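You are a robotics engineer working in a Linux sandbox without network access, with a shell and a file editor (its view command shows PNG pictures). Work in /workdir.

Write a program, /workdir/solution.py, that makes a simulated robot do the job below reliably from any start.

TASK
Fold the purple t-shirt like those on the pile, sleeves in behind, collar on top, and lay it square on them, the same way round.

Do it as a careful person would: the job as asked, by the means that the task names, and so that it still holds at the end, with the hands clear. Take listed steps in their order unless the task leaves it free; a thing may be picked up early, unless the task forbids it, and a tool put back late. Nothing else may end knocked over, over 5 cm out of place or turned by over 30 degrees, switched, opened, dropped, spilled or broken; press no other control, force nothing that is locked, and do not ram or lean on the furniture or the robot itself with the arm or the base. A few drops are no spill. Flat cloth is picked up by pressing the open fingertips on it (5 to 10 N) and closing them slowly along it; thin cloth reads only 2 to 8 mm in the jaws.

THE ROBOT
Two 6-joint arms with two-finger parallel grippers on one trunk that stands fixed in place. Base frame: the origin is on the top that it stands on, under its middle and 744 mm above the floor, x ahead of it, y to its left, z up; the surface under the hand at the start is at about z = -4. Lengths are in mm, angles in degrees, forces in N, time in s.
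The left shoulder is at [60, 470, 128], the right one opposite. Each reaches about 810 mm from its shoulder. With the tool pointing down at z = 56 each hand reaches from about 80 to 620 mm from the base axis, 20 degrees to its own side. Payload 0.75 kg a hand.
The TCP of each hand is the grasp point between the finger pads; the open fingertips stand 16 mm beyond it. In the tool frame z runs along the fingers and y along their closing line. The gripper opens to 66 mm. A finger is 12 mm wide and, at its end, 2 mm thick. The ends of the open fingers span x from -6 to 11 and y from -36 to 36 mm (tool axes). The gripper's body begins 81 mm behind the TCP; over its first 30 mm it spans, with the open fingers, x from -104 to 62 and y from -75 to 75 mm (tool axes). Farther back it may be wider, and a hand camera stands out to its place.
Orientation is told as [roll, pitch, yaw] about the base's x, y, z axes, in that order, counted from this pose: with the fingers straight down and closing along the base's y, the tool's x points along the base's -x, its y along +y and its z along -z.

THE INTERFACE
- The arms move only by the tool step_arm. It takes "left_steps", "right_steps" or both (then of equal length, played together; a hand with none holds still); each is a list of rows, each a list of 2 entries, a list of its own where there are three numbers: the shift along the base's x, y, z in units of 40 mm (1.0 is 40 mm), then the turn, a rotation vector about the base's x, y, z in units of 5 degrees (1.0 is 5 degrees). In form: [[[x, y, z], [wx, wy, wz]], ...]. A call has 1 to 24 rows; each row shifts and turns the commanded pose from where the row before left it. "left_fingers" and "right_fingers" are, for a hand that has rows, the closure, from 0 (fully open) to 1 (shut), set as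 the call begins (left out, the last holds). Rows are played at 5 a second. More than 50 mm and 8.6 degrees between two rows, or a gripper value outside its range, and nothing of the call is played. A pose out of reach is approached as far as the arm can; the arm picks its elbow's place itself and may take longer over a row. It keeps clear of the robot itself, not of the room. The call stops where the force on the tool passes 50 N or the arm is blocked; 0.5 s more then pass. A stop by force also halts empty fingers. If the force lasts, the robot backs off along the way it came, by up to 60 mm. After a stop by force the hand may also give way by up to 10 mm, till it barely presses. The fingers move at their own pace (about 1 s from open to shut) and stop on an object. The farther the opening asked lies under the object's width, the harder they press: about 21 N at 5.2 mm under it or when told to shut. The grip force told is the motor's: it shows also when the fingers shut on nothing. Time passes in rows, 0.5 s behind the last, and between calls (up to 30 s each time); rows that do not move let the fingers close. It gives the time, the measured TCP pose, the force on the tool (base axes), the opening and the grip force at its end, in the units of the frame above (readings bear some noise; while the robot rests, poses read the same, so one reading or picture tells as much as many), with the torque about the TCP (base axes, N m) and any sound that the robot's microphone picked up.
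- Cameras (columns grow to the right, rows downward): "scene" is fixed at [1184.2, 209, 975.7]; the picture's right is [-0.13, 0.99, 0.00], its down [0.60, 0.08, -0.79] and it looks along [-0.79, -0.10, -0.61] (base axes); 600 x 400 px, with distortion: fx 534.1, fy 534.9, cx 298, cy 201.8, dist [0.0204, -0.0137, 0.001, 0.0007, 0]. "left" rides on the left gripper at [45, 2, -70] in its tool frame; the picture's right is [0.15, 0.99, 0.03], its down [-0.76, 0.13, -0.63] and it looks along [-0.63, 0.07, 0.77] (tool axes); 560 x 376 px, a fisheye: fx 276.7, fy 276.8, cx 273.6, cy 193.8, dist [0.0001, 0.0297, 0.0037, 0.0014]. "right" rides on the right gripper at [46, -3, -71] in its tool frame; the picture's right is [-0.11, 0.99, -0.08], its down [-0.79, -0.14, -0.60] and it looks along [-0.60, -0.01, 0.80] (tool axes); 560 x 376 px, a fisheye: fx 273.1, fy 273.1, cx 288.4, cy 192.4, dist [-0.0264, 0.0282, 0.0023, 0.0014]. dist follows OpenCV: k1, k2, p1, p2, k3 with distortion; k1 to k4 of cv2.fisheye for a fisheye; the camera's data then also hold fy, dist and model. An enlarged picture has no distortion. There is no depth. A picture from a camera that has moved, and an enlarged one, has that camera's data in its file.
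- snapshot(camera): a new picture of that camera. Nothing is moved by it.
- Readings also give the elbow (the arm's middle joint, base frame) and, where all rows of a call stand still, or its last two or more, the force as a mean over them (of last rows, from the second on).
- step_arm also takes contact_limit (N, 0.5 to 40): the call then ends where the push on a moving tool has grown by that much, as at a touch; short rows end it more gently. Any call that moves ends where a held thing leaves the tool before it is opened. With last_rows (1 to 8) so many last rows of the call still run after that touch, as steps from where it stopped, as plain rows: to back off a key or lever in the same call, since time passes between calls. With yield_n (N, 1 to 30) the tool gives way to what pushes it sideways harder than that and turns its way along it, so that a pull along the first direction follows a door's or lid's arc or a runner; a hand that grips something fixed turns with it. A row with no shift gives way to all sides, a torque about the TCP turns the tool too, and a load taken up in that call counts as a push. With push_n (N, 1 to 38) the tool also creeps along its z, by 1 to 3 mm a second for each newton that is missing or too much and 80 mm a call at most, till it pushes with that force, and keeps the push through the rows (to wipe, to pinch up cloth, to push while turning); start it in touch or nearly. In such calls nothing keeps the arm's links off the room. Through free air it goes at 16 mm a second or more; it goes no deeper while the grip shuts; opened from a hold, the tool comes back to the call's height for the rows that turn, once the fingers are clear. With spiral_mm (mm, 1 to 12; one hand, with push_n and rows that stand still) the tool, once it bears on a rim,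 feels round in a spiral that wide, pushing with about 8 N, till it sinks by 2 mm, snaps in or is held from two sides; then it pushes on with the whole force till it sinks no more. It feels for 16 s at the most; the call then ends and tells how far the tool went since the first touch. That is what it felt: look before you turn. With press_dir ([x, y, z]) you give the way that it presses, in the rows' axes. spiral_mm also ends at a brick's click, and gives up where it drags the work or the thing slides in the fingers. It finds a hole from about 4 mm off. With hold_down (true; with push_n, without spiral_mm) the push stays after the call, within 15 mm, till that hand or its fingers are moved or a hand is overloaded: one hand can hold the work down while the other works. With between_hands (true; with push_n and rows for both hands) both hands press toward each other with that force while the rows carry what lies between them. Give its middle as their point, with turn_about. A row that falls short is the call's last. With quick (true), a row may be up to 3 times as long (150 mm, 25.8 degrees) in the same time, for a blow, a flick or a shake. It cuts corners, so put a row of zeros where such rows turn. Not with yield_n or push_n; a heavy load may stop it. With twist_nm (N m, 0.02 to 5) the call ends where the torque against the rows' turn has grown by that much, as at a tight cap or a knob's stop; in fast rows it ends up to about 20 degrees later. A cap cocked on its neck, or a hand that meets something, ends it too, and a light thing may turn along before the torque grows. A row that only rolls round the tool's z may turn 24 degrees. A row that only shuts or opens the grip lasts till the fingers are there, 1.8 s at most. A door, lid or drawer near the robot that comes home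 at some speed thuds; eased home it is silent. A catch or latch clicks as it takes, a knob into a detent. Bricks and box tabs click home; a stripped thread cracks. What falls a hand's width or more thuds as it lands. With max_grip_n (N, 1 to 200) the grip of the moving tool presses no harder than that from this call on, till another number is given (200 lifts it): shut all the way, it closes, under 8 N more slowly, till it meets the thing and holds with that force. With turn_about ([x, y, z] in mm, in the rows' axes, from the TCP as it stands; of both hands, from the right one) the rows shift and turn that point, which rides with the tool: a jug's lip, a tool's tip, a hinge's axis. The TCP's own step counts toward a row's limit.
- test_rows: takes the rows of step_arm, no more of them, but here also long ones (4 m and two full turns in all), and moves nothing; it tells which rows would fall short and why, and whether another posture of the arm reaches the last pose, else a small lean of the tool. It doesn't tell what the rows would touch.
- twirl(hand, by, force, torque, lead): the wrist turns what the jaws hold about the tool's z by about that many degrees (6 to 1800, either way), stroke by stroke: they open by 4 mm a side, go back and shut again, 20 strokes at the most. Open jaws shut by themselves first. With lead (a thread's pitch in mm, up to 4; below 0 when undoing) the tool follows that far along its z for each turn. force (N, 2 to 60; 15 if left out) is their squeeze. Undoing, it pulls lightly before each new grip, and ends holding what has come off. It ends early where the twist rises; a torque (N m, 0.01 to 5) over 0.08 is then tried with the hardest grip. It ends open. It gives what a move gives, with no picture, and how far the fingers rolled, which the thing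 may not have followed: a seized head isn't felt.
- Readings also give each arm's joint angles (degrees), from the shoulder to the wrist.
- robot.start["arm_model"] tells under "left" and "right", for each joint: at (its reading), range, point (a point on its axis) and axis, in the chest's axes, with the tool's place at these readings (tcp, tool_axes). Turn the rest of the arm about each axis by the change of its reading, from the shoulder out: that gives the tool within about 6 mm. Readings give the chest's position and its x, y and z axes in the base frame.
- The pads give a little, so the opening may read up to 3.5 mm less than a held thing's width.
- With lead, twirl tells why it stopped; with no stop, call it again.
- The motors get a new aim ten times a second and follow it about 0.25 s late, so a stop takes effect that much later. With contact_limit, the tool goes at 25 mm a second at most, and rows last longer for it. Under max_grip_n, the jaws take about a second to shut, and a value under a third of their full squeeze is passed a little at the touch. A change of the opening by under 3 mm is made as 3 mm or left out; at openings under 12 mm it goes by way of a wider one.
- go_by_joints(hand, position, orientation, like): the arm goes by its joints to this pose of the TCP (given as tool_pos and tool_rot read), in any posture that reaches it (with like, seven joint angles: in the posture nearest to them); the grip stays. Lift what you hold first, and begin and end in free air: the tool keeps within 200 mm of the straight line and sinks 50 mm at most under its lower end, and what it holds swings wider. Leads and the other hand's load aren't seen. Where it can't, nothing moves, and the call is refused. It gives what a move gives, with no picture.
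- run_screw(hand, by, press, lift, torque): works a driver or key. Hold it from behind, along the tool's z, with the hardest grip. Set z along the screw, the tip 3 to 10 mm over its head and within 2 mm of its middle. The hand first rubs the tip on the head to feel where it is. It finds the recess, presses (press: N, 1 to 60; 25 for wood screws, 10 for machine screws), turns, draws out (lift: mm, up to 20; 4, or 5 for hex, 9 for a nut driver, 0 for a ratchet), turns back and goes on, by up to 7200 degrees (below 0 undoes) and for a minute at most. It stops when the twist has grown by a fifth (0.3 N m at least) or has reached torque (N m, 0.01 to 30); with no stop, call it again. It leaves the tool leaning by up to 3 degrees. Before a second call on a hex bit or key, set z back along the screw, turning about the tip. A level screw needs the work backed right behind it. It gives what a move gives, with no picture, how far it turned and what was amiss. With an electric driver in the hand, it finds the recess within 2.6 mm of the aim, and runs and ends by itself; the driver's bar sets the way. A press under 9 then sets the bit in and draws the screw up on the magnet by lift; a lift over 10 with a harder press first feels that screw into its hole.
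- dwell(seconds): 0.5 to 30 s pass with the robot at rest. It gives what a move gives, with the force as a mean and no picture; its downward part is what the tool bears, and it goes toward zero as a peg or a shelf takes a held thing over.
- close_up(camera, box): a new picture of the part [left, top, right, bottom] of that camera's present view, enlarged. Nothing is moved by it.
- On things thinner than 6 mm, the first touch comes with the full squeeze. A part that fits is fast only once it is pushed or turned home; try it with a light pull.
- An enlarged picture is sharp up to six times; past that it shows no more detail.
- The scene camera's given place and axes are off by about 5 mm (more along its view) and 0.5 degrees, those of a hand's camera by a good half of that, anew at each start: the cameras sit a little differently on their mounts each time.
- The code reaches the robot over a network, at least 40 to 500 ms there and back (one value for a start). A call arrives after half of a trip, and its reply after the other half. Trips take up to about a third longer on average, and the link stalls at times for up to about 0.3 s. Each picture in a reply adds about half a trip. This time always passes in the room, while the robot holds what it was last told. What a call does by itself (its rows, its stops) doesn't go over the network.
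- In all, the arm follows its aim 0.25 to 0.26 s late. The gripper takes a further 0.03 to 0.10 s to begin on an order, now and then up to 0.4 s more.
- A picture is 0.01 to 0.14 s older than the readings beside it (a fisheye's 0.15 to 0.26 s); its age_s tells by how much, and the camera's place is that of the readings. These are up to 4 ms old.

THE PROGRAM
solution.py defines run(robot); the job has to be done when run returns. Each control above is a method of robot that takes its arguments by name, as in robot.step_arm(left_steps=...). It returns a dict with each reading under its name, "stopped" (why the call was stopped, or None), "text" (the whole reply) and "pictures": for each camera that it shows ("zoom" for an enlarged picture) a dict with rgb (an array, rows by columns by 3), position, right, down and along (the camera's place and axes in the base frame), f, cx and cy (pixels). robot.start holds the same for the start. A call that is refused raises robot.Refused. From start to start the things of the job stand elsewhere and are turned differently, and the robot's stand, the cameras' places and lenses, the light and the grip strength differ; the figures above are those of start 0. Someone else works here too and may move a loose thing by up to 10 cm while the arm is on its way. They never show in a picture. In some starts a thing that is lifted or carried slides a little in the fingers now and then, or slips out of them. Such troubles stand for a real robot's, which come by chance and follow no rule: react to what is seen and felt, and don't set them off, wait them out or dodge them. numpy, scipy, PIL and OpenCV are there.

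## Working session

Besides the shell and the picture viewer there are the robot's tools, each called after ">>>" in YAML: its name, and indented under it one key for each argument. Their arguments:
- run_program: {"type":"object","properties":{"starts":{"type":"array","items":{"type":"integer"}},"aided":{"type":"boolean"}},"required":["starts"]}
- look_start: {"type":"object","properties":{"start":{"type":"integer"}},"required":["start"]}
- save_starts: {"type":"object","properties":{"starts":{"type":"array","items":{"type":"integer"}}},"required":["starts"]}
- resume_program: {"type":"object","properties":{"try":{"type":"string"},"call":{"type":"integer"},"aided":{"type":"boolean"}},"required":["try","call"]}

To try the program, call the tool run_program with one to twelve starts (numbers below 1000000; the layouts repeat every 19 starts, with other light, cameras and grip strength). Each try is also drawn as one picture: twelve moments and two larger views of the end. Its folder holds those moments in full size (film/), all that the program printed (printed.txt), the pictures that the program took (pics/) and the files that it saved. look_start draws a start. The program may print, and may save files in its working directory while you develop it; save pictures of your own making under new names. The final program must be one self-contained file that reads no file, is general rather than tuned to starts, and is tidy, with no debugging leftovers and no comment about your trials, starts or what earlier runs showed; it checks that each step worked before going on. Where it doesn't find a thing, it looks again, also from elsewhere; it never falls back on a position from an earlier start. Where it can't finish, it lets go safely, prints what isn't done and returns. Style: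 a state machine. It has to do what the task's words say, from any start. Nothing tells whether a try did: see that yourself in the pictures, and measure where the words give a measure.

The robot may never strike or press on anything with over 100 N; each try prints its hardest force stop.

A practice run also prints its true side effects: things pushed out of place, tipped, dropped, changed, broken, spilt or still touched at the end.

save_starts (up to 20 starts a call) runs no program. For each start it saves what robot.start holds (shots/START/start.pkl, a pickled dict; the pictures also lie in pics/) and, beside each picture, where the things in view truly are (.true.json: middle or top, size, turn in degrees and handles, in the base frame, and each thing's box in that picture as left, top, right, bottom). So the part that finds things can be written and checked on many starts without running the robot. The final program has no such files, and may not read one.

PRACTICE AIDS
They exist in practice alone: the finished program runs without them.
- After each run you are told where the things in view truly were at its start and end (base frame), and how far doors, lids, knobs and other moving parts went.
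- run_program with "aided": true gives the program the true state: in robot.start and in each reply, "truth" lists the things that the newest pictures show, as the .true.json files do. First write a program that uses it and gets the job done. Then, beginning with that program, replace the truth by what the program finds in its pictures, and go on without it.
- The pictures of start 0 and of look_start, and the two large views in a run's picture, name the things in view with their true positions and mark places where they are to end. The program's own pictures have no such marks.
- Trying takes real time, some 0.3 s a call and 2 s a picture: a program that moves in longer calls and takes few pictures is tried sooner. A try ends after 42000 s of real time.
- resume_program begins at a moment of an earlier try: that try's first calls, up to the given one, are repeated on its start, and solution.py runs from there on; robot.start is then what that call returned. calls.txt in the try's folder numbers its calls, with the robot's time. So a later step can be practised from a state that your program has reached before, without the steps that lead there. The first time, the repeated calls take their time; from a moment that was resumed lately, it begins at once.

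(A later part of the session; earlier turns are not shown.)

```bash
cd /workdir; cat src/a_geometry.py src/b_arms.py src/e_cloth.py
```

```text
import collections
import itertools

import cv2
import numpy as np
from scipy import ndimage
from scipy.optimize import minimize
from scipy.spatial import cKDTree
from scipy.spatial.transform import Rotation

HANDS = ("left", "right")
SIDE = {"left": 1.0, "right": -1.0}
UP = np.array([0.0, 0.0, 1.0])
TABLE_Z, PILE_TOP = -4.0, 37.0


class Setback(Exception):
    """A step did not work out; the state machine lets go and looks again."""


class GiveUp(Exception):
    """The job cannot be finished."""


# ---------------------------------------------------------------- geometry

def norm(v):
    return np.linalg.norm(v, axis=-1)


def unit(v):
    v = np.asarray(v, float)
    return v / np.maximum(norm(v), 1e-9)[..., None]


def heading(angle):
    a = np.radians(angle)
    return np.stack([np.cos(a), np.sin(a)], -1)


def bearing(v):
    v = np.asarray(v, float)
    return np.degrees(np.arctan2(v[..., 1], v[..., 0]))


def wrap(angle, period=360.0):
    return (angle + period / 2) % period - period / 2


def left_of(v):
    v = np.asarray(v, float)
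    return np.stack([-v[..., 1], v[..., 0]], -1)


def at_height(xy, z):
    xy = np.asarray(xy, float)[..., :2]
    return np.concatenate([xy, np.broadcast_to(z, xy.shape[:-1])[..., None]], -1)


def rotation(vector):
    return Rotation.from_rotvec(vector, degrees=True).as_matrix()


def turn_between(first, second):
    return Rotation.from_matrix(second @ np.swapaxes(first, -1, -2)).as_rotvec(degrees=True)


class Frame:
    """A place and a direction on the table. For a shirt, the first axis runs toward the collar."""

    def __init__(self, origin, angle):
        self.origin = np.array(origin[:2], float)
        self.angle = float(angle)
        self.along = heading(angle)
        self.across = left_of(self.along)

    def to_table(self, points):
        return self.origin + np.asarray(points, float) @ np.array([self.along, self.across])

    def to_local(self, points):
        return (np.asarray(points, float) - self.origin) @ np.array([self.along, self.across]).T


# -------------------------------------------------------------------- arms
# A pose is [x, y, z, yaw, lean x, lean y]: the point between the fingertips, the hand's turn
# about the vertical, and the way and the angle by which the fingers lean from straight down.

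UPPER_ARM, FOREARM, HAND, FINGERTIP = 306.0, 300.0, 200.0, np.array([2.5, 0.0, 16.0])
FULL_OPENING, FARTHEST, LONGEST_SPAN = 66.0, 800.0, 596.0
ROW_UNITS, ROW_LIMITS = np.array([[40.0], [5.0]]), np.array([49.5, 8.5])
FINGERS_DOWN = np.diag([-1.0, 1.0, -1.0])
POLE_FOOT_RADIUS = 54.0
PLATE = np.array([[-155.0, 365.0, -20.0], [165.0, 575.0, 0.0]])
# Upright cylinders that the hands keep out of: x, |y|, radius, top. The pole, then an arm's foot.
POSTS = np.array([[0, 0, 68, 100], [0, 0, 38, 1000], [60, 470, 120, 100], [60, 470, 80, 160]], float)
# Balls that cover a hand: x, y, z in the tool frame, and radius.
HAND_BALLS = np.array([
    [2, 20, 4, 14], [2, -20, 4, 14], [2, 30, -40, 24], [2, -30, -40, 24], [0, 48, -102, 32],
    [0, -48, -102, 32], [45, 0, -80, 22], [-72, 0, -108, 38], [-10, 0, -150, 45],
    [0, 0, -200, 45]], float)
LEANS = np.vstack([[0.0, 0.0]] + [size * heading(np.arange(0, 360, 360 / count)) for size, count in
                                  ((8, 8), (16, 12), (24, 16), (32, 18), (40, 20), (48, 24),
                                   (56, 24), (64, 24), (74, 24), (86, 24))])


def tool_of(pose):
    """TCP and tool axes for one pose or many."""
    pose = np.asarray(pose, float)
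    axes = (rotation(at_height(-left_of(pose[..., 4:6]), 0.0))
            @ rotation(pose[..., 3:4] * UP) @ FINGERS_DOWN)
    return pose[..., :3] - axes @ FINGERTIP, axes


def clearance(points):
    """Distance from the pole, the arms' feet and their plates, less the margin that they need."""
    points = np.stack([points[..., 0], abs(points[..., 1]), points[..., 2]], -1)
    beside = norm(points[..., None, :2] - POSTS[:, :2]) - POSTS[:, 2]
    above = points[..., 2:] - POSTS[:, 3]
    posts = np.hypot(np.maximum(beside + 30, 0), np.maximum(above + 30, 0)).min(-1) - 30
    return np.minimum(posts, norm(points - np.clip(points, *PLATE)) - 29)


class Arm:
    """One arm's geometry, and the model of how its true pose differs from its readings."""

    # Spreads of six joint offsets, two sags, and the camera's turn and shift on its bracket.
    ERROR_SPREAD = np.array([0.7, 0.7, 1.0, 3.0, 2.0, 3.0, 0.4, 0.4] + [0.3] * 3 + [2.0] * 3)
    # By how many degrees friction holds each joint back, and weight bends the shoulder and the elbow.
    FRICTION, SAG = np.array([0.25, 1.0, 0.55, 0.3, 0.3, 0.3]), np.array([0.8, 0.2])

    def __init__(self, name, start):
        self.name = name
        self.shoulder = np.add(start["arm_model"][name]["point"][1], start["chest position"])
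        self.errors = np.zeros(len(self.ERROR_SPREAD))
        self.lead = np.zeros(6)
        self.take_over(start)

    def read_tool(self, reading):
        turned = Rotation.from_euler("xyz", reading[self.name + "_tool_rot"], degrees=True)
        return np.array(reading[self.name + "_tool_pos"], float), turned.as_matrix() @ FINGERS_DOWN

    def true_pose(self, reading):
        tcp, axes = self.displaced(*self.read_tool(reading), self.errors[:8])
        lean = unit(axes[:2, 2]) * np.degrees(np.arccos(np.clip(-axes[2, 2], -1, 1)))
        yaw = bearing((rotation(at_height(left_of(lean), 0.0)) @ axes)[:2, 1]) - 90
        rough = bearing(tcp - HAND * axes[:, 2] - self.shoulder) - reading[self.name + "_joint angles"][-1]
        return np.r_[tcp + axes @ FINGERTIP, rough + wrap(yaw - rough), lean]

    def take_over(self, reading):
        """Go on from where the arm is read to be."""
        self.commanded = self.read_tool(reading)
        self.pose = self.true_pose(reading)

    def take_back(self, rows, reading):
        """Forget rows that were not played."""
        for shift, turn in rows[::-1] * ROW_UNITS:
            self.commanded = self.commanded[0] - shift, rotation(-turn) @ self.commanded[1]
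        self.pose = self.true_pose(reading)

    def elbow_and_wrist(self, tcp, axes):
        wrist = tcp - HAND * axes[..., 2]
        span = wrist - self.shoulder
        length = norm(span)
        cosine = (length ** 2 + UPPER_ARM ** 2 - FOREARM ** 2) / (2 * length * UPPER_ARM)
        rise = np.arcsin(span[..., 2] / length) + np.arccos(np.clip(cosine, -1, 1))
        upper = at_height(unit(span[..., :2]) * np.cos(rise)[..., None], np.sin(rise))
        return self.shoulder + UPPER_ARM * upper, wrist

    def error_basis(self, tcp, axes, point):
        """Turn (degrees) and shift (mm) at a point of the hand for a unit of each error."""
        elbow, wrist = self.elbow_and_wrist(tcp, axes)
        hinge = unit(np.cross(UP, wrist - self.shoulder))
        forearm = unit(wrist - elbow)
        load = (wrist + tcp) / 2
        joints = [(UP, self.shoulder), (hinge, self.shoulder), (hinge, elbow), (forearm, wrist),
                  (unit(np.cross(forearm, axes[:, 2])), wrist), (axes[:, 2], wrist),
                  (hinge * norm((load - self.shoulder)[:2]) / 500, self.shoulder),
                  (hinge * norm((load - elbow)[:2]) / 300, elbow)]
        turns = [axis for axis, _ in joints] + list(axes.T) + [np.zeros(3)] * 3
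        shifts = [np.radians(np.cross(axis, point - pivot)) for axis, pivot in joints]
        return np.array(turns).T, np.array(shifts + [np.zeros(3)] * 3 + list(axes.T)).T

    def displaced(self, tcp, axes, offsets):
        """The tool after six joint offsets and two sags."""
        turns, shifts = self.error_basis(tcp, axes, tcp)
        return tcp + shifts[:, :8] @ offsets, rotation(turns[:, :8] @ offsets) @ axes

    def step_to(self, pose, lead):
        """The shift and the turn of the command that bring the true tool to this pose."""
        (old_tcp, old_axes), (tcp, axes) = tool_of(self.pose), tool_of(pose)
        if lead:
            joints = np.vstack(self.error_basis(tcp, axes, tcp))[:, :6]
            moved = np.linalg.pinv(joints) @ np.r_[turn_between(old_axes, axes), tcp - old_tcp]
            self.lead = (self.lead + 2 * moved).clip(-self.FRICTION, self.FRICTION)
        old_tcp, old_axes = self.commanded
        tcp, axes = self.displaced(tcp, axes, np.r_[self.lead, -self.SAG] - self.errors[:8])
        # An arm that is stretched straight may snap through to the wrong side of its elbow.
        span = tcp - HAND * axes[:, 2] - self.shoulder
        tcp = tcp - unit(span) * max(0.0, norm(span) - LONGEST_SPAN - 4)
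        self.pose, self.commanded = pose, (tcp, axes)
        return np.array([tcp - old_tcp, turn_between(old_axes, axes)])

    def balls(self, poses):
        """Middles and radii of balls that cover the hand and the forearm."""
        tcp, axes = tool_of(poses)
        elbow, wrist = self.elbow_and_wrist(tcp, axes)
        hand = tcp[:, None] + np.einsum("nij,bj->nbi", axes, HAND_BALLS[:, :3])
        forearm = wrist[:, None] + np.linspace(0.17, 1, 6)[:, None] * (elbow - wrist)[:, None]
        return np.concatenate([hand, forearm], 1), np.r_[HAND_BALLS[:, 3], [38.0] * 6]

    def strain(self, poses):
        """How far poses pass the joints' limits or come too near the pole, the feet or the table."""
        tcp, axes = tool_of(poses)
        elbow, wrist = self.elbow_and_wrist(tcp, axes)
        span, forearm, fingers = wrist - self.shoulder, unit(wrist - elbow), axes[..., 2]
        bend = np.degrees(np.arccos(np.clip((forearm * fingers).sum(-1), -1, 1)))
        hinge = unit(np.cross(forearm, fingers))
        twist = np.degrees(np.arccos(np.clip((hinge * unit(np.cross(UP, span))).sum(-1), -1, 1)))
        roll = np.degrees(np.arctan2(-(hinge * axes[..., 0]).sum(-1), (hinge * axes[..., 1]).sum(-1)))
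        rough = poses[:, 3] - bearing(span)
        roll = rough + wrap(roll - rough)
        middles, radii = self.balls(poses)
        excess = [norm(span) - LONGEST_SPAN, 175 - norm(span), 35 - norm(span[:, :2]), bend - 118, 14 - bend,
                  52 + self.shoulder[2] - elbow[:, 2], twist - 95, abs(roll) - 166, (radii - clearance(middles))[:, :14].max(-1),
                  (radii + 12 - middles[..., 2])[:, 4:].max(-1)]
        return np.maximum(excess, 0).sum(0)


class Hands:
    """Plans and plays the motions of both arms, in true coordinates."""

    def __init__(self, robot):
        self.robot = robot
        self.reading = robot.start
        self.arms = {hand: Arm(hand, robot.start) for hand in HANDS}
        self.pile = None

    def pose(self, hand):
        return self.arms[hand].pose.copy()

    def tip(self, hand):
        return self.arms[hand].true_pose(self.reading)[:3]

    def force(self, hand):
        return np.array(self.reading[hand + "_wrist_force"], float)

    def gap(self, hand):
        return self.reading[hand + "_finger_gap"]

    def strain(self, hand, poses):
        """The arm's strain, and how far the hand would reach into the pile."""
        strain = self.arms[hand].strain(poses)
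        if self.pile:
            middles, radii = self.arms[hand].balls(poses)
            apart = np.hypot((self.pile.beyond(middles[..., :2]) - 20).clip(0),
                             (middles[..., 2] - PILE_TOP).clip(0))
            strain += (radii + 4 - apart)[:, 4:].max(-1).clip(0)
        return strain

    def crowding(self, left_poses, right_poses):
        """By how much each left pose comes too near each right one."""
        left, radii = self.arms["left"].balls(left_poses)
        right, _ = self.arms["right"].balls(right_poses)
        apart = norm(left[:, None, :, None] - right[None, :, None]) - radii[:, None] - radii
        return np.maximum(18 - apart.min((2, 3)), 0)

    def choose(self, options, last=None):
        """The cheapest poses that go together, from {hand: (poses, costs)}; and their cost.

        With the poses that come before them, the middle of the way from there counts too.
        """
        def on_the_way(hand, poses):
            return [poses, (poses + last[hand]) / 2] if last else [poses]

        short = {}
        for hand in HANDS:
            poses, costs = options.get(hand, (self.pose(hand)[None], np.zeros(1)))
            if hand in options:
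                costs = costs + 30 * sum(self.strain(hand, each) for each in on_the_way(hand, poses))
            order = np.argsort(costs)[:130]
            short[hand] = poses[order], costs[order]
        for count in (1, 30, 130):
            (left, left_cost), (right, right_cost) = ((p[:count], c[:count]) for p, c in short.values())
            crowding = sum(map(self.crowding, on_the_way("left", left), on_the_way("right", right)))
            if not crowding.min():
                break
        crossing = (left[:, 5:] - right[:, 5]).clip(0)
        total = left_cost[:, None] + right_cost + 30 * crowding + 0.5 * crossing
        i, j = np.unravel_index(total.argmin(), total.shape)
        chosen = {"left": left[i], "right": right[j]}
        return {hand: chosen[hand] for hand in options}, total[i, j]

    def trouble(self, poses):
        """Zero if the arms can take these poses together."""
        both = [poses.get(hand, self.pose(hand))[None] for hand in HANDS]
        return self.crowding(*both)[0, 0] + sum(
            self.strain(hand, pose[None])[0] for hand, pose in poses.items())

    def within_reach(self, stop):
        """The stop, shifted as a whole toward an arm for which it is too far."""
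        for hand in list(stop):
            span = stop[hand][:3] - self.arms[hand].shoulder
            back = unit(span[:2]) * max(0, norm(span) - FARTHEST)
            stop = {each: pose - np.r_[back, 0, 0, 0, 0] for each, pose in stop.items()}
        return stop

    def route(self, stops, start=None):
        """Poses for stops given as {hand: pose}, leaning otherwise only where needed; and their cost."""
        last = {hand: self.pose(hand) for hand in HANDS}
        last.update(start or {})
        route, total = [], 0.0
        for stop in stops:
            options = {}
            for hand, place in stop.items():
                leans = np.vstack([LEANS, last[hand][4:], place[4:]])
                poses = np.hstack([np.tile(place[:4], (len(leans), 1)), leans])
                options[hand] = poses, norm(leans - place[4:]) + 0.7 * norm(leans - last[hand][4:])
            poses, cost = self.choose(options, last)
            route.append(poses)
            last.update(poses)
            total += cost
        return route, total / len(stops)

    def move(self, route, pace=45.0, opening=None, rest=0, lead=True, **options):
        """Go through poses at `pace` mm a row (one value, or one a leg), then stand for `rest` rows."""
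        hands, quick = list(route[0]), bool(np.max(pace) > 48)
        arms, rows = [self.arms[hand] for hand in hands], []
        for poses, stride in zip(route, np.broadcast_to(pace, len(route))):
            starts, ends = np.array([arm.pose for arm in arms]), np.array([poses[hand] for hand in hands])
            count = max(1, *norm((ends - starts)[:, :3]) / stride, *norm((ends - starts)[:, 3:]) / (18 if quick else 7.5))
            for between in np.linspace(starts, ends, int(np.ceil(count)) + 1)[1:]:
                row = np.array([arm.step_to(pose, lead) for arm, pose in zip(arms, between)])
                parts = 1 + int((norm(row) / ROW_LIMITS).max() / (3 if quick else 1))
                rows += [row / ROW_UNITS / parts] * parts
        rows = np.array(rows + [0 * rows[0]] * rest)
        if opening is not None:
            options.update({hand + "_fingers": 1 - opening / FULL_OPENING for hand in hands})
        if quick:
            options["quick"] = True
        for first in range(0, len(rows), 24):
            steps = {hand + "_steps": rows[first:first + 24, i].tolist() for i, hand in enumerate(hands)}
            try:
                self.reading = self.robot.step_arm(**steps, **options)
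            except self.robot.Refused as refusal:
                self.abandon(hands, rows[first:], [], refusal)
            stopped = self.reading["stopped"]
            short = [hand for hand in hands if stopped or hand + " hand out of reach" in self.reading["text"]]
            if short:
                self.abandon(hands, rows[first + 24:], short, stopped or "a pose was out of reach")

    def abandon(self, hands, rows, halted, reason):
        for i, hand in enumerate(hands):
            if hand in halted:
                self.arms[hand].take_over(self.reading)
            else:
                self.arms[hand].take_back(rows[:, i], self.reading)
        raise Setback(reason)

    def go(self, stops, **options):
        self.move(self.route(stops)[0], **options)

    def shift(self, shifts, **options):
        self.move([{hand: self.pose(hand) + np.r_[by, 0, 0, 0] for hand, by in shifts.items()}],
                  lead=False, **options)


# ---------------------------------------------------------- handling cloth

PINCH_OPENING, RELEASE_OPENING, PINCH_FORCE, GRIPS = 43.0, 30.0, 9.0, (17.0, 14.0)
HOVER, TAUT = 110.0, 3.5


class Worker(Hands):
    """Looking, pinching, stretching and letting go."""

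    def __init__(self, robot):
        super().__init__(robot)
        self.twist, self.whites = {}, {}

    def view(self, hand, low=False):
        """A hand's picture. A low one may show too little of the table, so it keeps the last white."""
        picture = self.robot.snapshot(camera=hand)["pictures"][hand]
        view = HandView(picture, self.arms[hand], self.reading, self.whites[hand] if low else None)
        self.whites[hand] = view.white
        return view

    def scene(self):
        return View(self.robot.snapshot(camera="scene")["pictures"]["scene"])

    def outward(self, hand, x, y, z, turn, lean):
        """A pose given for the left hand, mirrored for the right; turn counts from the arm's line."""
        place = np.array([x, SIDE[hand] * y])
        way = unit(place - self.arms[hand].shoulder[:2])
        return np.r_[place, z, bearing(way) + SIDE[hand] * turn, lean * way]

    def go_outward(self, *pose, **options):
        self.move([{hand: self.outward(hand, *pose) for hand in HANDS}], pace=90, **options)

    def stand_by(self, **options):
        self.go_outward(280, 240, 300, -40, 0, **options)

    def calibrate(self):
        views = {hand: [] for hand in HANDS}
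        for pose in ((300, 240, 300, -26, 0), (200, 190, 170, -32, 0), (250, 140, 150, -70, 10),
                     (330, 230, 300, -108, 0), (300, 190, 480, -155, 38), (185, 265, 590, -156, 58)):
            self.go_outward(*pose, opening=FULL_OPENING)
            for hand in HANDS:
                views[hand].append(self.view(hand))
        for hand in HANDS:
            calibrate(self.arms[hand], views[hand])
        return [views[hand][index] for index in (-1, -2) for hand in HANDS]

    def rise(self):
        if min(self.pose(hand)[2] for hand in HANDS) < 350:
            self.go_outward(280, 250, 300, -80, 0, opening=FULL_OPENING)

    def survey(self, places):
        """Pictures from both hands at each of these places, high above the table."""
        self.rise()
        views = []
        for place in places:
            self.go_outward(*place, 505, -160, 53, opening=FULL_OPENING, rest=1)
            views += [self.view(hand) for hand in HANDS]
        return views[::-1]

    def view_over(self, hand, place):
        """A near picture, from right above a place."""
        self.rise()
        yaw = bearing(place - self.arms[hand].shoulder[:2]) - 156 * SIDE[hand]
        self.move([{hand: np.r_[place - 40 * heading(yaw), 375, yaw, -50 * heading(yaw)]}], pace=90, rest=1)
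        return self.view(hand)

    def pinch_options(self, hand, spot, closing, turn=0.0, slack=0.02, scoop=0.0, flips=(-180, 0, 180)):
        """Poses that pinch at a spot along about this bearing and leave the wrist room for `turn`.

        With `scoop`, the fingers point that many degrees along the bearing, to get under an edge.
        """
        outward = bearing(spot[:2] - self.arms[hand].shoulder[:2])
        yaw = outward - turn / 2 + wrap(closing - 90 - outward + turn / 2, 180)
        flip, off, lean = np.array(list(itertools.product(flips, range(-80, 81, 10), range(-56, 57, 4))), float).T
        yaws = yaw + flip + off
        poses = np.column_stack([np.tile(np.r_[spot, TABLE_Z][:3], (len(yaws), 1)), yaws,
                                 heading(yaws) * lean[:, None] + scoop * heading(closing + off)])
        costs = abs(lean) + slack * off ** 2 + 0.1 * abs(flip)
        costs += 3 * np.maximum(abs(yaws + turn - outward) - 140, 0)
        return poses, costs + 30 * self.strain(hand, poses + np.r_[0, 0, 60, 0, 0, 0])

    def plan_pinch(self, spots, closings, later, scoop=0.0):
        """Poses for two pinches, each hand that way round in which the stops `later(poses)` go best."""
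        plans = []
        for flips in itertools.product((-180, 0, 180), repeat=2):
            options = {hand: self.pinch_options(hand, spots[hand], closings[hand], 0.0, 0.2, scoop, [flip])
                       for hand, flip in zip(HANDS, flips)}
            if not any(flips) or max(costs.min() for _, costs in options.values()) < 250:
                poses, cost = self.choose(options)
                stops = later(poses)
                stops.append({hand: stop + [0, 0, HOVER, 0, 0, 0] for hand, stop in stops[-1].items()})
                route, effort = self.route(stops, poses)
                plans.append((cost + 1.5 * effort + 20 * max(map(self.trouble, route)), poses))
        return min(plans, key=lambda plan: plan[0])

    def press(self, hands, force):
        for _ in range(7):
            lacking = {hand: np.clip((force - self.force(hand)[2]) / 2, -4, 4) for hand in hands}
            if max(lacking.values()) < 1 and min(lacking.values()) > -3:
                return
            self.shift({hand: -UP * (lack + 0.5) for hand, lack in lacking.items()})

    def pinch(self, poses, mask, heights, wary, opening=PINCH_OPENING, creep=(0.0, 0.0)):
        """Press the open fingers on the cloth and shut them, while the hands creep on to their poses.

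        From just above, each hand first corrects its aim by the shirt's outline. Gives the corrected poses.
        """
        def at(rise, apart=0.0):
            return {hand: pose + [-creep[0], SIDE[hand] * apart - creep[1], rise, 0, 0, 0]
                    for hand, pose in poses.items()}

        self.stand_by(opening=opening)
        apart = 70.0 * (len(poses) - 1)
        way_out, _ = self.route([at(HOVER), at(HOVER + 30, apart / 2), at(HOVER + 80, apart)], poses)
        self.move(way_out[::-1], pace=80, rest=1)
        slides = {hand: slide_of(self.view(hand, low=True), mask, poses[hand][:2], 65, heights, 26) for hand in poses}
        if np.abs(list(slides.values())).max() > 24 and wary:
            raise Setback("the shirt no longer lies where it was seen")
        poses = {hand: pose + np.r_[slides[hand], 0, 0, 0, 0] for hand, pose in poses.items()}
        self.move([at(75), at(45)], pace=35)
        self.move([{hand: pose + np.r_[(pose[:2] - self.tip(hand)[:2]).clip(-7, 7), 0, 0, 0, 0]
                    for hand, pose in at(5).items()}], pace=11, lead=False)
        self.press(poses, PINCH_FORCE)
        self.shift(dict.fromkeys(poses, np.r_[creep, 0]), pace=6, opening=0.0, max_grip_n=GRIPS[0],
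                   rest=4 * any(creep))
        if any(self.reading[hand + "_grasp_force"] < 10 or self.gap(hand) > 15 for hand in poses):
            self.shift(dict.fromkeys(poses, 2 * UP), opening=0.0, max_grip_n=GRIPS[1], rest=4)
        self.check_hold(poses)
        return poses

    def holds(self, hand):
        return 1.0 <= self.gap(hand) < 24.0

    def check_hold(self, hands):
        for hand in hands:
            if not self.holds(hand):
                raise Setback(f"the {hand} hand holds no cloth")

    def tension(self):
        """The pull between the hands, from the force across each arm, where friction is least."""
        way = unit((self.tip("left") - self.tip("right"))[:2])
        pull = share = 0.0
        for hand in HANDS:
            across = left_of(unit((self.tip(hand) - self.arms[hand].shoulder)[:2]))
            pull -= SIDE[hand] * (self.force(hand)[:2] @ across) * (way @ across)
            share += (way @ across) ** 2
        return pull / share

    def pair(self, middle, height, angle, width, lean=(0, 0)):
        """A stop for the hands that hold the cloth; the angle is that from the right to the left."""
        return {hand: np.r_[middle + SIDE[hand] * heading(angle) * width / 2, height, angle + twist, lean]
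                for hand, twist in self.twist.items()}

    def note_hold(self, hands, angle):
        self.twist = {hand: self.pose(hand)[3] - angle for hand in hands}

    def lift_pair(self, middle, height, angle):
        """Raise what both hands hold and turn it to this angle; gives the hands' distance."""
        left, right = (self.pose(hand)[:2] for hand in HANDS)
        width, first = norm(left - right), angle + wrap(bearing(left - right) - angle)
        self.note_hold(HANDS, first)
        start = (left + right) / 2
        self.go([self.pair(start + (middle - start) * min(1, 1.5 * part), 100 + (height - 100) * part,
                           first + (angle - first) * part, width - 10) for part in np.linspace(0, 1, 5)],
                pace=[25, 45, 45, 45, 45])
        self.check_hold(HANDS)
        return width - 10

    def stretch(self, middle, height, angle, width, widest):
        """Part the hands till the cloth between them is taut; gives their distance then."""
        slack, step = 2.5, 24
        while width < widest:
            width = min(width + step, widest)
            self.go([self.pair(middle, height, angle, width)])
            pull = self.tension()
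            if pull > slack + TAUT:
                break
            slack, step = min(slack + 0.3, pull), 12 if pull > slack + TAUT / 2 else 24
        self.check_hold(HANDS)
        return norm(self.tip("left") - self.tip("right"))

    def trail_out(self, hand):
        """Let the shirt hang from one hand, draw it out across the table's middle, and let go."""
        here, side = self.pose(hand), SIDE[hand]
        first, last = (-170, 20) if side * self.pile.frame.origin[1] > 0 else (-20, 250)
        self.go([{hand: np.r_[here[:2], max(here[2], 200), here[3], 0, 0]}], pace=25)
        self.go([{hand: self.outward(hand, 250, y, z, 0, 0)} for y, z in
                 ((np.clip(side * here[1], -150, 250), 480), (first, 480), (first, 330), (last, 20))], pace=40)
        self.let_go([hand])

    def let_go(self, hands, opening=RELEASE_OPENING):
        """Open, lifting a leaning hand's lower finger clear, and draw back along the fingers."""
        pressing = [hand for hand in hands if self.pose(hand)[2] < TABLE_Z + 10]
        if pressing:
            self.shift(dict.fromkeys(pressing, 16 * UP))
        axes = {hand: tool_of(self.pose(hand))[1] for hand in hands}
        self.shift({hand: UP * opening / 2 * abs(axes[hand][2, 1]) for hand in hands}, opening=opening)
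        back = {hand: self.pose(hand) + np.r_[-45 * axes[hand][:, 2] + 8 * UP, 0, 0, 0] for hand in hands}
        self.go([back, {hand: pose + [0, 25 * SIDE[hand], 80 * (pose[2] < 300), 0, 0, 0]
                        for hand, pose in back.items()}], pace=[20, 45])

    def retire(self):
        """Leave the hands open and clear of everything."""
        try:
            if any(self.gap(hand) < RELEASE_OPENING or self.pose(hand)[2] < HOVER for hand in HANDS):
                self.let_go(HANDS)
            self.go_outward(300, 330, 300, -20, 0, opening=FULL_OPENING)
        except Setback as setback:
            print(f"The hands could not be drawn back fully: {setback}")
```

```bash
cd /workdir; cat src/c_camera.py src/d_map.py src/d_shirt.py
```

```text
# ----------------------------------------------------------------- cameras

def sample(image, pixels):
    """The image's values at these pixels; NaN outside it."""
    shape = pixels.shape[:-1]
    pixels = pixels.astype(np.float32).reshape(shape[0], -1, 2)
    values = cv2.remap(image, pixels, None, cv2.INTER_LINEAR, borderValue=(np.nan,) * 4)
    return values.reshape(shape + image.shape[2:])


class View:
    """A fixed camera's picture, with its colours as fractions of the table's white."""

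    def __init__(self, picture, white=None):
        self.picture = picture
        self.position = np.array(picture["position"], float)
        self.axes = np.array([picture[key] for key in ("right", "down", "along")], float).T
        image = cv2.GaussianBlur(np.asarray(picture["rgb"], np.float32), (0, 0), 0.7)
        self.white = self.table_white(image) if white is None else white
        self.colours = image / self.white

    def table_white(self, image):
        table = at_height(np.stack(np.mgrid[-100:380:12, -650:650:12], -1), 0.0)
        seen = sample(image, self.project(table)).reshape(-1, 3)
        seen = seen[np.isfinite(seen[:, 0])]
        grey = seen.min(1)
        return np.median(seen[grey >= 0.8 * np.percentile(grey, 92)], 0)

    def camera(self, nudge=0.0):
        return self.position, self.axes

    def radius(self, angle):
        """How far from the picture's middle, in focal lengths, a ray at this angle lands."""
        k1, k2, _, _, k3 = self.picture["dist"]
        return np.tan(angle) * np.polyval([k3, k2, k1, 1.0], np.tan(angle) ** 2)

    def project(self, points, nudge=0.0):
        position, axes = self.camera(nudge)
        local = (points - position) @ axes
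        off_axis = np.maximum(norm(local[..., :2]), 1e-9)
        scale = self.radius(np.arctan2(off_axis, local[..., 2])) / off_axis
        lens = self.picture
        return local[..., :2] * scale[..., None] * [lens["f"], lens["fy"]] + [lens["cx"], lens["cy"]]


class HandView(View):
    """A picture from the fisheye camera on a hand."""

    def __init__(self, picture, arm, reading, white=None):
        self.arm = arm
        self.basis = np.vstack(arm.error_basis(*arm.read_tool(reading), np.array(picture["position"])))
        super().__init__(picture, white)

    def camera(self, nudge=0.0):
        change = self.basis @ self.arm.errors + nudge
        return self.position + change[3:], rotation(change[:3]) @ self.axes

    def radius(self, angle):
        return angle * np.polyval([*self.picture["dist"][::-1], 1.0], angle ** 2)


def own_edges():
    """Points and outward normals along the rims of the robot's foot plates and of its pole."""
    edges = [np.r_[POLE_FOOT_RADIUS * way, way] for way in heading(np.arange(0, 360, 8))]
    (back, inner, _), (front, outer, _) = PLATE
    for side in SIDE.values():
        edges += [(x, side * y, 0, side * way) for x in np.arange(back + 10, front - 5, 10)
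                  for y, way in ((inner, -1), (outer, 1))]
        edges += [(front, side * y, 1, 0) for y in np.arange(inner + 10, outer - 5, 8)]
    edges = np.array(edges, float)
    return at_height(edges[:, :2], 0.0), at_height(edges[:, 2:], 0.0)


def match_edges(view, brightness, reach):
    """Rim points that show within `reach` pixels, their normals in the picture and their offsets."""
    points, normals = own_edges()
    pixels = view.project(points)
    across = left_of(unit(view.project(points + np.cross(normals, UP)) - pixels))
    across *= np.sign(((view.project(points + normals) - pixels) * across).sum(1))[:, None]
    offsets = np.arange(-reach - 2, reach + 2.1, 0.5)
    profile = sample(brightness, pixels[:, None] + offsets[:, None] * across[:, None])
    rise = (profile[:, 8:] - profile[:, :-8] + profile[:, 6:-2] - profile[:, 2:-6]) / 2
    rise = np.nan_to_num(np.where(profile[:, 8:] > 0.5, rise, 0))
    offsets = offsets[4:-4]
    best = (rise * (1 - 0.3 * (offsets / reach) ** 2)).argmax(1)
    facing = (unit((view.camera()[0] - points)[:, :2]) * normals[:, :2]).sum(1) > 0.1
    found = ((rise.max(1) > 0.2) & (abs(offsets[best]) < reach)
             & (facing | (norm(points) > 2 * POLE_FOOT_RADIUS)))
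    return points[found], across[found], offsets[best][found]


def calibrate(arm, views):
    """Fit the arm's errors so that the robot's own plates and pole show where they are."""
    images = [view.colours.min(2) for view in views]
    fingers = ndimage.binary_dilation(np.max(images, 0) < 0.55, iterations=3)
    images = [np.where(fingers, np.float32("nan"), image) for image in images]
    for reach in (26, 22, 18, 14, 10, 8, 6, 4, 3, 3):
        slopes, misses = [], []
        for view, image in zip(views, images):
            points, across, offsets = match_edges(view, image, reach)
            pixels = view.project(points)
            moves = [((view.project(points, nudge) - pixels) * across).sum(1) for nudge in 0.1 * np.eye(6)]
            slopes.append(np.transpose(moves) / 0.1 @ view.basis)
            misses.append(offsets)
        slopes, misses = np.vstack(slopes), np.concatenate(misses)
        step = np.zeros_like(arm.errors)
        for _ in range(4):
            weights = 0.25 / (1 + (4 * (misses - slopes @ step) / reach) ** 2) * (3 / reach) ** 2
            step = np.linalg.solve((slopes.T * weights) @ slopes + np.diag(Arm.ERROR_SPREAD ** -2),
                                   slopes.T @ (weights * misses) - arm.errors / Arm.ERROR_SPREAD ** 2)
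        arm.errors = arm.errors + step
    return int((abs(misses - slopes @ step) < 1).sum())


# ---------------------------------------------------- the table from above

CELL = 2.0
GRID = np.stack(np.mgrid[-160:680:CELL, -600:600:CELL], -1)


def cells(points):
    return ((np.asarray(points, float) - GRID[0, 0]) / CELL)[..., ::-1]


def value_at(image, points):
    return ndimage.map_coordinates(image, np.moveaxis(cells(points)[..., ::-1], -1, 0),
                                   order=1, mode="nearest")


def disc(radius):
    return cv2.getStructuringElement(cv2.MORPH_ELLIPSE, (2 * int(radius / CELL) + 1,) * 2)


def morph(mask, operation, radius):
    return cv2.morphologyEx(mask.astype(np.uint8), operation, disc(radius)) > 0


def largest(mask):
    labels, count = ndimage.label(mask)
    return labels == 1 + np.bincount(labels.ravel())[1:].argmax() if count else mask


def area(mask):
    return mask.sum() * CELL ** 2


def depth_inside(mask):
    """Distance from the mask's rim: positive inside, negative outside."""
    inside, outside = (cv2.distanceTransform(m.astype(np.uint8), cv2.DIST_L2, 5) for m in (mask, ~mask))
    return np.where(mask, inside - 0.5, 0.5 - outside) * CELL


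def outline(mask):
    """The mask's rim as evenly spaced points, anticlockwise."""
    contours, _ = cv2.findContours(mask.astype(np.uint8), cv2.RETR_EXTERNAL, cv2.CHAIN_APPROX_NONE)
    rim = max(contours, key=len)[:, 0, ::-1] * CELL + GRID[0, 0]
    return resample(ndimage.gaussian_filter1d(rim, 1.5, axis=0, mode="wrap"), 4.0)


def resample(polygon, spacing):
    closed = np.vstack([polygon, polygon[:1]])
    way = np.r_[0, np.cumsum(norm(np.diff(closed, axis=0)))]
    return np.stack([np.interp(np.arange(0, way[-1], spacing), way, c) for c in closed.T], -1)


def is_purple(colours):
    red, green, blue = np.moveaxis(colours, -1, 0)
    return ((red + blue) / 2 - green > 0.02 + 0.13 * green) & (np.minimum(red, blue) > 1.06 * green)


def is_coloured(colours):
    return colours.max(-1) > 1.3 * colours.min(-1) + 0.04


def purple_patches(colours):
    purple = morph(morph(is_purple(colours), cv2.MORPH_OPEN, 4), cv2.MORPH_CLOSE, 4)
    return ndimage.binary_fill_holes(purple)


def slide_of(view, mask, about, radius, heights, reach, expected=(0.0, 0.0)):
    """By how much the shirt's mask has to be shifted to lie, about this place, where a view shows it.

    The heights are those of the cloth's underside and top.
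    """
    levels = [np.nan_to_num(sample(view.colours, view.project(at_height(GRID + expected, z)))) for z in heights]
    evidence = np.min([np.where(purple_patches(colours), 1.0, -1.0 * (colours.min(-1) > 0.45))
                       for colours in levels], 0)[::2, ::2]
    weights = np.exp(-(norm(GRID[::2, ::2] - about) / radius) ** 2)
    near = weights > 0.08
    offsets = np.stack(np.mgrid[-reach:reach + 1:CELL, -reach:reach + 1:CELL], -1).reshape(-1, 2)
    inside = value_at((depth_inside(mask) / 4).clip(-1, 1), GRID[::2, ::2][near] - offsets[:, None])
    agreement = inside @ (evidence * weights)[near] / weights.sum()
    return expected + offsets[(agreement - (norm(offsets) / reach / 5) ** 2).argmax()]


class Overhead:
    """Pictures laid together on a level plane: each place from the nearest camera that sees it."""

    def __init__(self, views, height):
        points = at_height(GRID, height)
        self.colours = np.zeros(points.shape, np.float32)
        self.seen = np.zeros(points.shape[:2], bool)
        self.bare = np.zeros(points.shape[:2], bool)
        nearest = np.full(points.shape[:2], np.inf)
        for view in views:
            colours = np.nan_to_num(sample(view.colours, view.project(points)))
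            plain = ~is_coloured(colours) & ~is_purple(colours)
            dark = morph(plain & (colours.max(-1) < 0.5), cv2.MORPH_OPEN, 8)
            free = ~morph(dark, cv2.MORPH_DILATE, 10)
            distance = np.where(free, norm(GRID - view.camera()[0][:2]), 1e6)
            better = distance < nearest - 20
            self.colours[better], nearest[better] = colours[better], distance[better]
            self.seen |= free
            self.bare |= free & ~morph(purple_patches(colours), cv2.MORPH_DILATE, 10)

    def shirt(self):
        return ndimage.binary_fill_holes(largest(purple_patches(self.colours) & ~self.bare))

    def print_area(self, shirt):
        return area(morph(shirt & ~is_purple(self.colours) & (self.colours.max(-1) > 0.6), cv2.MORPH_OPEN, 4))

    def emblem(self, shirt):
        """The yellow middle of the print on the shirt's front, or None if it does not show."""
        red, green, blue = np.moveaxis(self.colours, -1, 0)
        yellow = (green > 1.2 * blue + 0.03) & (green > 0.72 * red) & (red > 0.45)
        yellow = largest(yellow & morph(shirt, cv2.MORPH_CLOSE, 40))
        return GRID[yellow].mean(0) if area(yellow) > 60 else None

    def pile(self, edge):
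        """The uppermost garment that is not purple."""
        on_table = (edge.to_local(GRID)[..., 0] < 5) & (GRID[..., 0] > -90) & self.seen
        garments = largest(morph(is_coloured(self.colours) & ~is_purple(self.colours) & on_table,
                                 cv2.MORPH_OPEN, 8))
        if not garments.any():
            return garments
        tints = self.colours - self.colours.mean(-1, keepdims=True)
        tint = np.median(tints[garments], 0)
        alike = (tints @ tint > 0.45 * tint @ tint) & (unit(tints) @ unit(tint) > 0.8)
        return ndimage.binary_fill_holes(largest(morph(alike & on_table, cv2.MORPH_OPEN, 6)))

    def front_edge(self):
        """A frame on the table's far edge, pointing off the table."""
        grey = np.where(self.seen, self.colours.min(-1), np.nan).astype(np.float32)
        ahead = np.arange(320.0, 640.0, CELL)
        local = np.stack(np.meshgrid(ahead, np.arange(-400.0, 400.0, 10.0), indexing="ij"), -1)
        best, edge = 0.06, Frame([ahead[-1], 0], 0)
        for angle in np.arange(-15, 15.1, 0.5):
            profile = sample(grey, cells(Frame([0, 0], angle).to_table(local)))
            drop = np.nan_to_num(profile[:-4] - profile[4:]).clip(0, 0.3).mean(1)
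            if drop.max() > best:
                best, edge = drop.max(), Frame(heading(angle) * ahead[drop.argmax() + 2], angle)
        return edge


# --------------------------------------------------------------- the shirt
# Places on the shirt are [from the hem toward the collar, to the left of its middle line].

HALF_PATTERN = np.array([[0, 150], [243, 152], [245, 195], [328, 239], [392, 135], [427, 50]], float)
PATTERN = resample(np.vstack([HALF_PATTERN * [1, -1], [415, 0], HALF_PATTERN[::-1]]), 4.0)
LANDMARKS = np.array([[305.0, 0.0], HALF_PATTERN[1], HALF_PATTERN[1] * [1, -1]])  # print, armpits
FLAT_AREA = cv2.contourArea(PATTERN.astype(np.float32))


def outward_normals(rim):
    return -left_of(unit(np.roll(rim, -2, 0) - np.roll(rim, 2, 0)))


def turning(rim):
    """By how many degrees a rim turns left about each of its points."""
    return wrap(bearing(np.roll(rim, -5, 0) - rim) - bearing(rim - np.roll(rim, 5, 0)))


class Shirt:
    """The T-shirt's pattern, laid and bent so that it explains as much of an outline as it can."""

    KNOTS = np.stack(np.mgrid[0:421:140, -210:211:140], -1).reshape(-1, 2)

    def __init__(self, mask, emblem, edge, angles=range(0, 360, 15), pattern=PATTERN):
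        self.mask, self.emblem, self.pattern = mask, emblem, pattern
        rim = outline(mask)
        on_table = edge.to_local(rim)[:, 0] < 5
        self.rim, self.normals = rim[on_table], outward_normals(rim)[on_table]
        self.notches = rim[on_table & (turning(rim) < -40)]
        fits = [self.bend_pattern(frame) for frame in self.likely_frames(angles)]
        self.score, self.frame, self.bends = max(fits, key=lambda fit: fit[0])

    def likely_frames(self, angles):
        """For each direction, where the unbent pattern fits best."""
        step = 4.0
        plane = np.stack(np.mgrid[-300:740:step, -520:520:step], -1)
        distance, nearest = cKDTree(self.pattern).query(plane)
        normals = outward_normals(self.pattern)[nearest]
        outside = np.where(((plane - self.pattern[nearest]) * normals).sum(-1) > 0, distance, 0)
        closeness, overhang = np.exp(-(distance / 16) ** 2), np.clip(outside - 12, 0, 60) / 25
        middles = np.stack(np.mgrid[100:331:10, -110:111:10], -1).reshape(-1, 1, 2)
        middle = GRID[self.mask].mean(0)
        for angle in angles:
            frame = Frame(middle, angle)
            index = ((frame.to_local(self.rim[::3]) + middles - plane[0, 0]) / step).round().astype(int)
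            i, j = np.moveaxis(index.clip(0, len(plane) - 1), -1, 0)
            alike = (normals[i, j] * frame.to_local(middle + self.normals[::3])).sum(-1).clip(0) ** 6
            score = 12 * (closeness[i, j] * alike - overhang[i, j]).sum(1)
            score += self.landmark_score(frame.to_table(LANDMARKS - middles))
            yield Frame(frame.to_table(-middles[score.argmax(), 0]), angle)

    def landmark_score(self, landmarks):
        score = 0.0
        if len(self.notches):
            misses = cKDTree(self.notches).query(landmarks[..., 1:, :])[0]
            score += 140 * np.exp(-(misses / 22) ** 2).sum(-1)
        if self.emblem is not None:
            score -= 3 * norm(landmarks[..., 0, :] - self.emblem).clip(0, 150)
        return score

    def basis(self, places):
        places = np.asarray(places, float)
        bumps = 9 * np.exp(-(norm(places[..., None, :] - self.KNOTS) / 140) ** 2)
        return np.concatenate([bumps, 0.05 * (places - [220, 0]), 25 + 0 * places[..., :1]], -1)

    def bend_pattern(self, frame):
        basis = self.basis(self.pattern)
        bends = np.zeros((basis.shape[1], 2))
        for reach in (24, 20, 16, 14, 12, 10, 8, 8):
            laid = frame.to_table(self.pattern) + basis @ bends
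            tree = cKDTree(np.hstack([laid, 2 * reach * outward_normals(laid)]))
            distance, nearest = tree.query(np.hstack([self.rim, 2 * reach * self.normals]))
            weights = np.exp(-0.5 * (distance / reach) ** 2)
            slopes = (basis[nearest][..., None] * self.normals[:, None]).reshape(len(nearest), -1)
            misses = ((self.rim - frame.to_table(self.pattern[nearest])) * self.normals).sum(1)
            bends = np.linalg.solve((slopes.T * weights) @ slopes + 60 * np.eye(slopes.shape[1]),
                                    slopes.T @ (weights * misses)).reshape(-1, 2)
        polygon = laid.astype(np.float32)
        outside = np.array([-cv2.pointPolygonTest(polygon, tuple(point), True) for point in self.rim])
        score = 4 * (weights.sum() - np.clip(outside - 8, 0, 60).sum() / 25) - 4 * (bends ** 2).sum()
        score += self.landmark_score(frame.to_table(LANDMARKS) + self.basis(LANDMARKS) @ bends)
        return score, frame, bends

    def place(self, places):
        """Where places of the pattern lie on the table."""
        return self.frame.to_table(places) + self.basis(places) @ self.bends

    def shows(self, place, radius):
        """The share of the pattern's rim about this place that lies on the outline."""
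        laid = self.place(self.pattern[norm(self.pattern - place) < radius])
        return (cKDTree(self.rim).query(laid)[0] < 9).mean()


class Oblong:
    """The rectangle that a folded garment's outline keeps to; its frame is at its middle."""

    def __init__(self, mask, toward=None):
        self.rim = outline(mask)
        normals = outward_normals(self.rim)
        angle = np.degrees(np.angle(np.exp(4j * np.radians(bearing(normals))).sum())) / 4
        if toward is None:
            toward = bearing(np.linalg.eigh(np.cov(GRID[mask].T))[1][:, 1])
        frame = Frame(GRID[mask].mean(0), toward + wrap(angle - toward, 90))
        local, facing = frame.to_local(self.rim), frame.to_local(frame.origin + normals)
        low, high = (np.array([np.median(local[way * facing[:, axis] > 0.7, axis]) for axis in (0, 1)])
                     for way in (-1, 1))
        self.frame = Frame(frame.to_table((low + high) / 2), frame.angle)
        self.size = high - low

    def extents(self, frame):
        """How far the outline reaches from a frame's origin: backward and right, then forward and left."""
        local = frame.to_local(self.rim)
        return np.array([-local.min(0), local.max(0)])

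    def bulges(self):
        return self.extents(self.frame) - self.size / 2

    def beyond(self, points):
        """How far points lie outside it."""
        return (abs(self.frame.to_local(points)) - self.size / 2).max(-1)


def collar_strength(overhead, oblong):
    """How clearly a collar's dark arc shows at the end toward which the oblong points."""
    shade = np.log(overhead.colours.sum(-1) + 0.05)
    turns = np.radians(np.arange(-55, 56, 5))
    best = 0.0
    for radius, aside in itertools.product((45, 55, 70), (-10, -5, 0, 5, 10)):
        arc = np.stack([radius * (1 - np.cos(turns)), radius * np.sin(turns) + aside], -1)
        depths = np.stack([oblong.size[0] / 2 - np.arange(32, 96, 2), np.zeros(32)], -1)
        profile = value_at(shade, oblong.frame.to_table(depths[:, None] + arc)).mean(1)
        best = max(best, (np.minimum(profile[:-10], profile[10:]) - profile[5:-5]).max())
    return best


def neck_of(mask, frame, reach=45):
    """How far to the left of the frame's axis the neck's notch shows in the outline, and how unlike one it is."""
    across, ahead = np.arange(-reach - 72, reach + 73, 3.0), np.arange(0.0, 300.0)
    inside = value_at(depth_inside(mask), frame.to_table(np.stack(np.meshgrid(ahead, across), -1))) > 0
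    profiles = np.lib.stride_tricks.sliding_window_view((inside * ahead).max(1), 49)
    offsets = np.linspace(-72, 72, 49)
    misses = (profiles - np.interp(abs(offsets), [0, 25, 48, 72], [0, 3, 13, 3])).T
    trend = np.vander(offsets, 2)
    misses = (misses - trend @ np.linalg.lstsq(trend, misses, rcond=None)[0]).std(0)
    return across[24 + misses.argmin()], misses.min()
```

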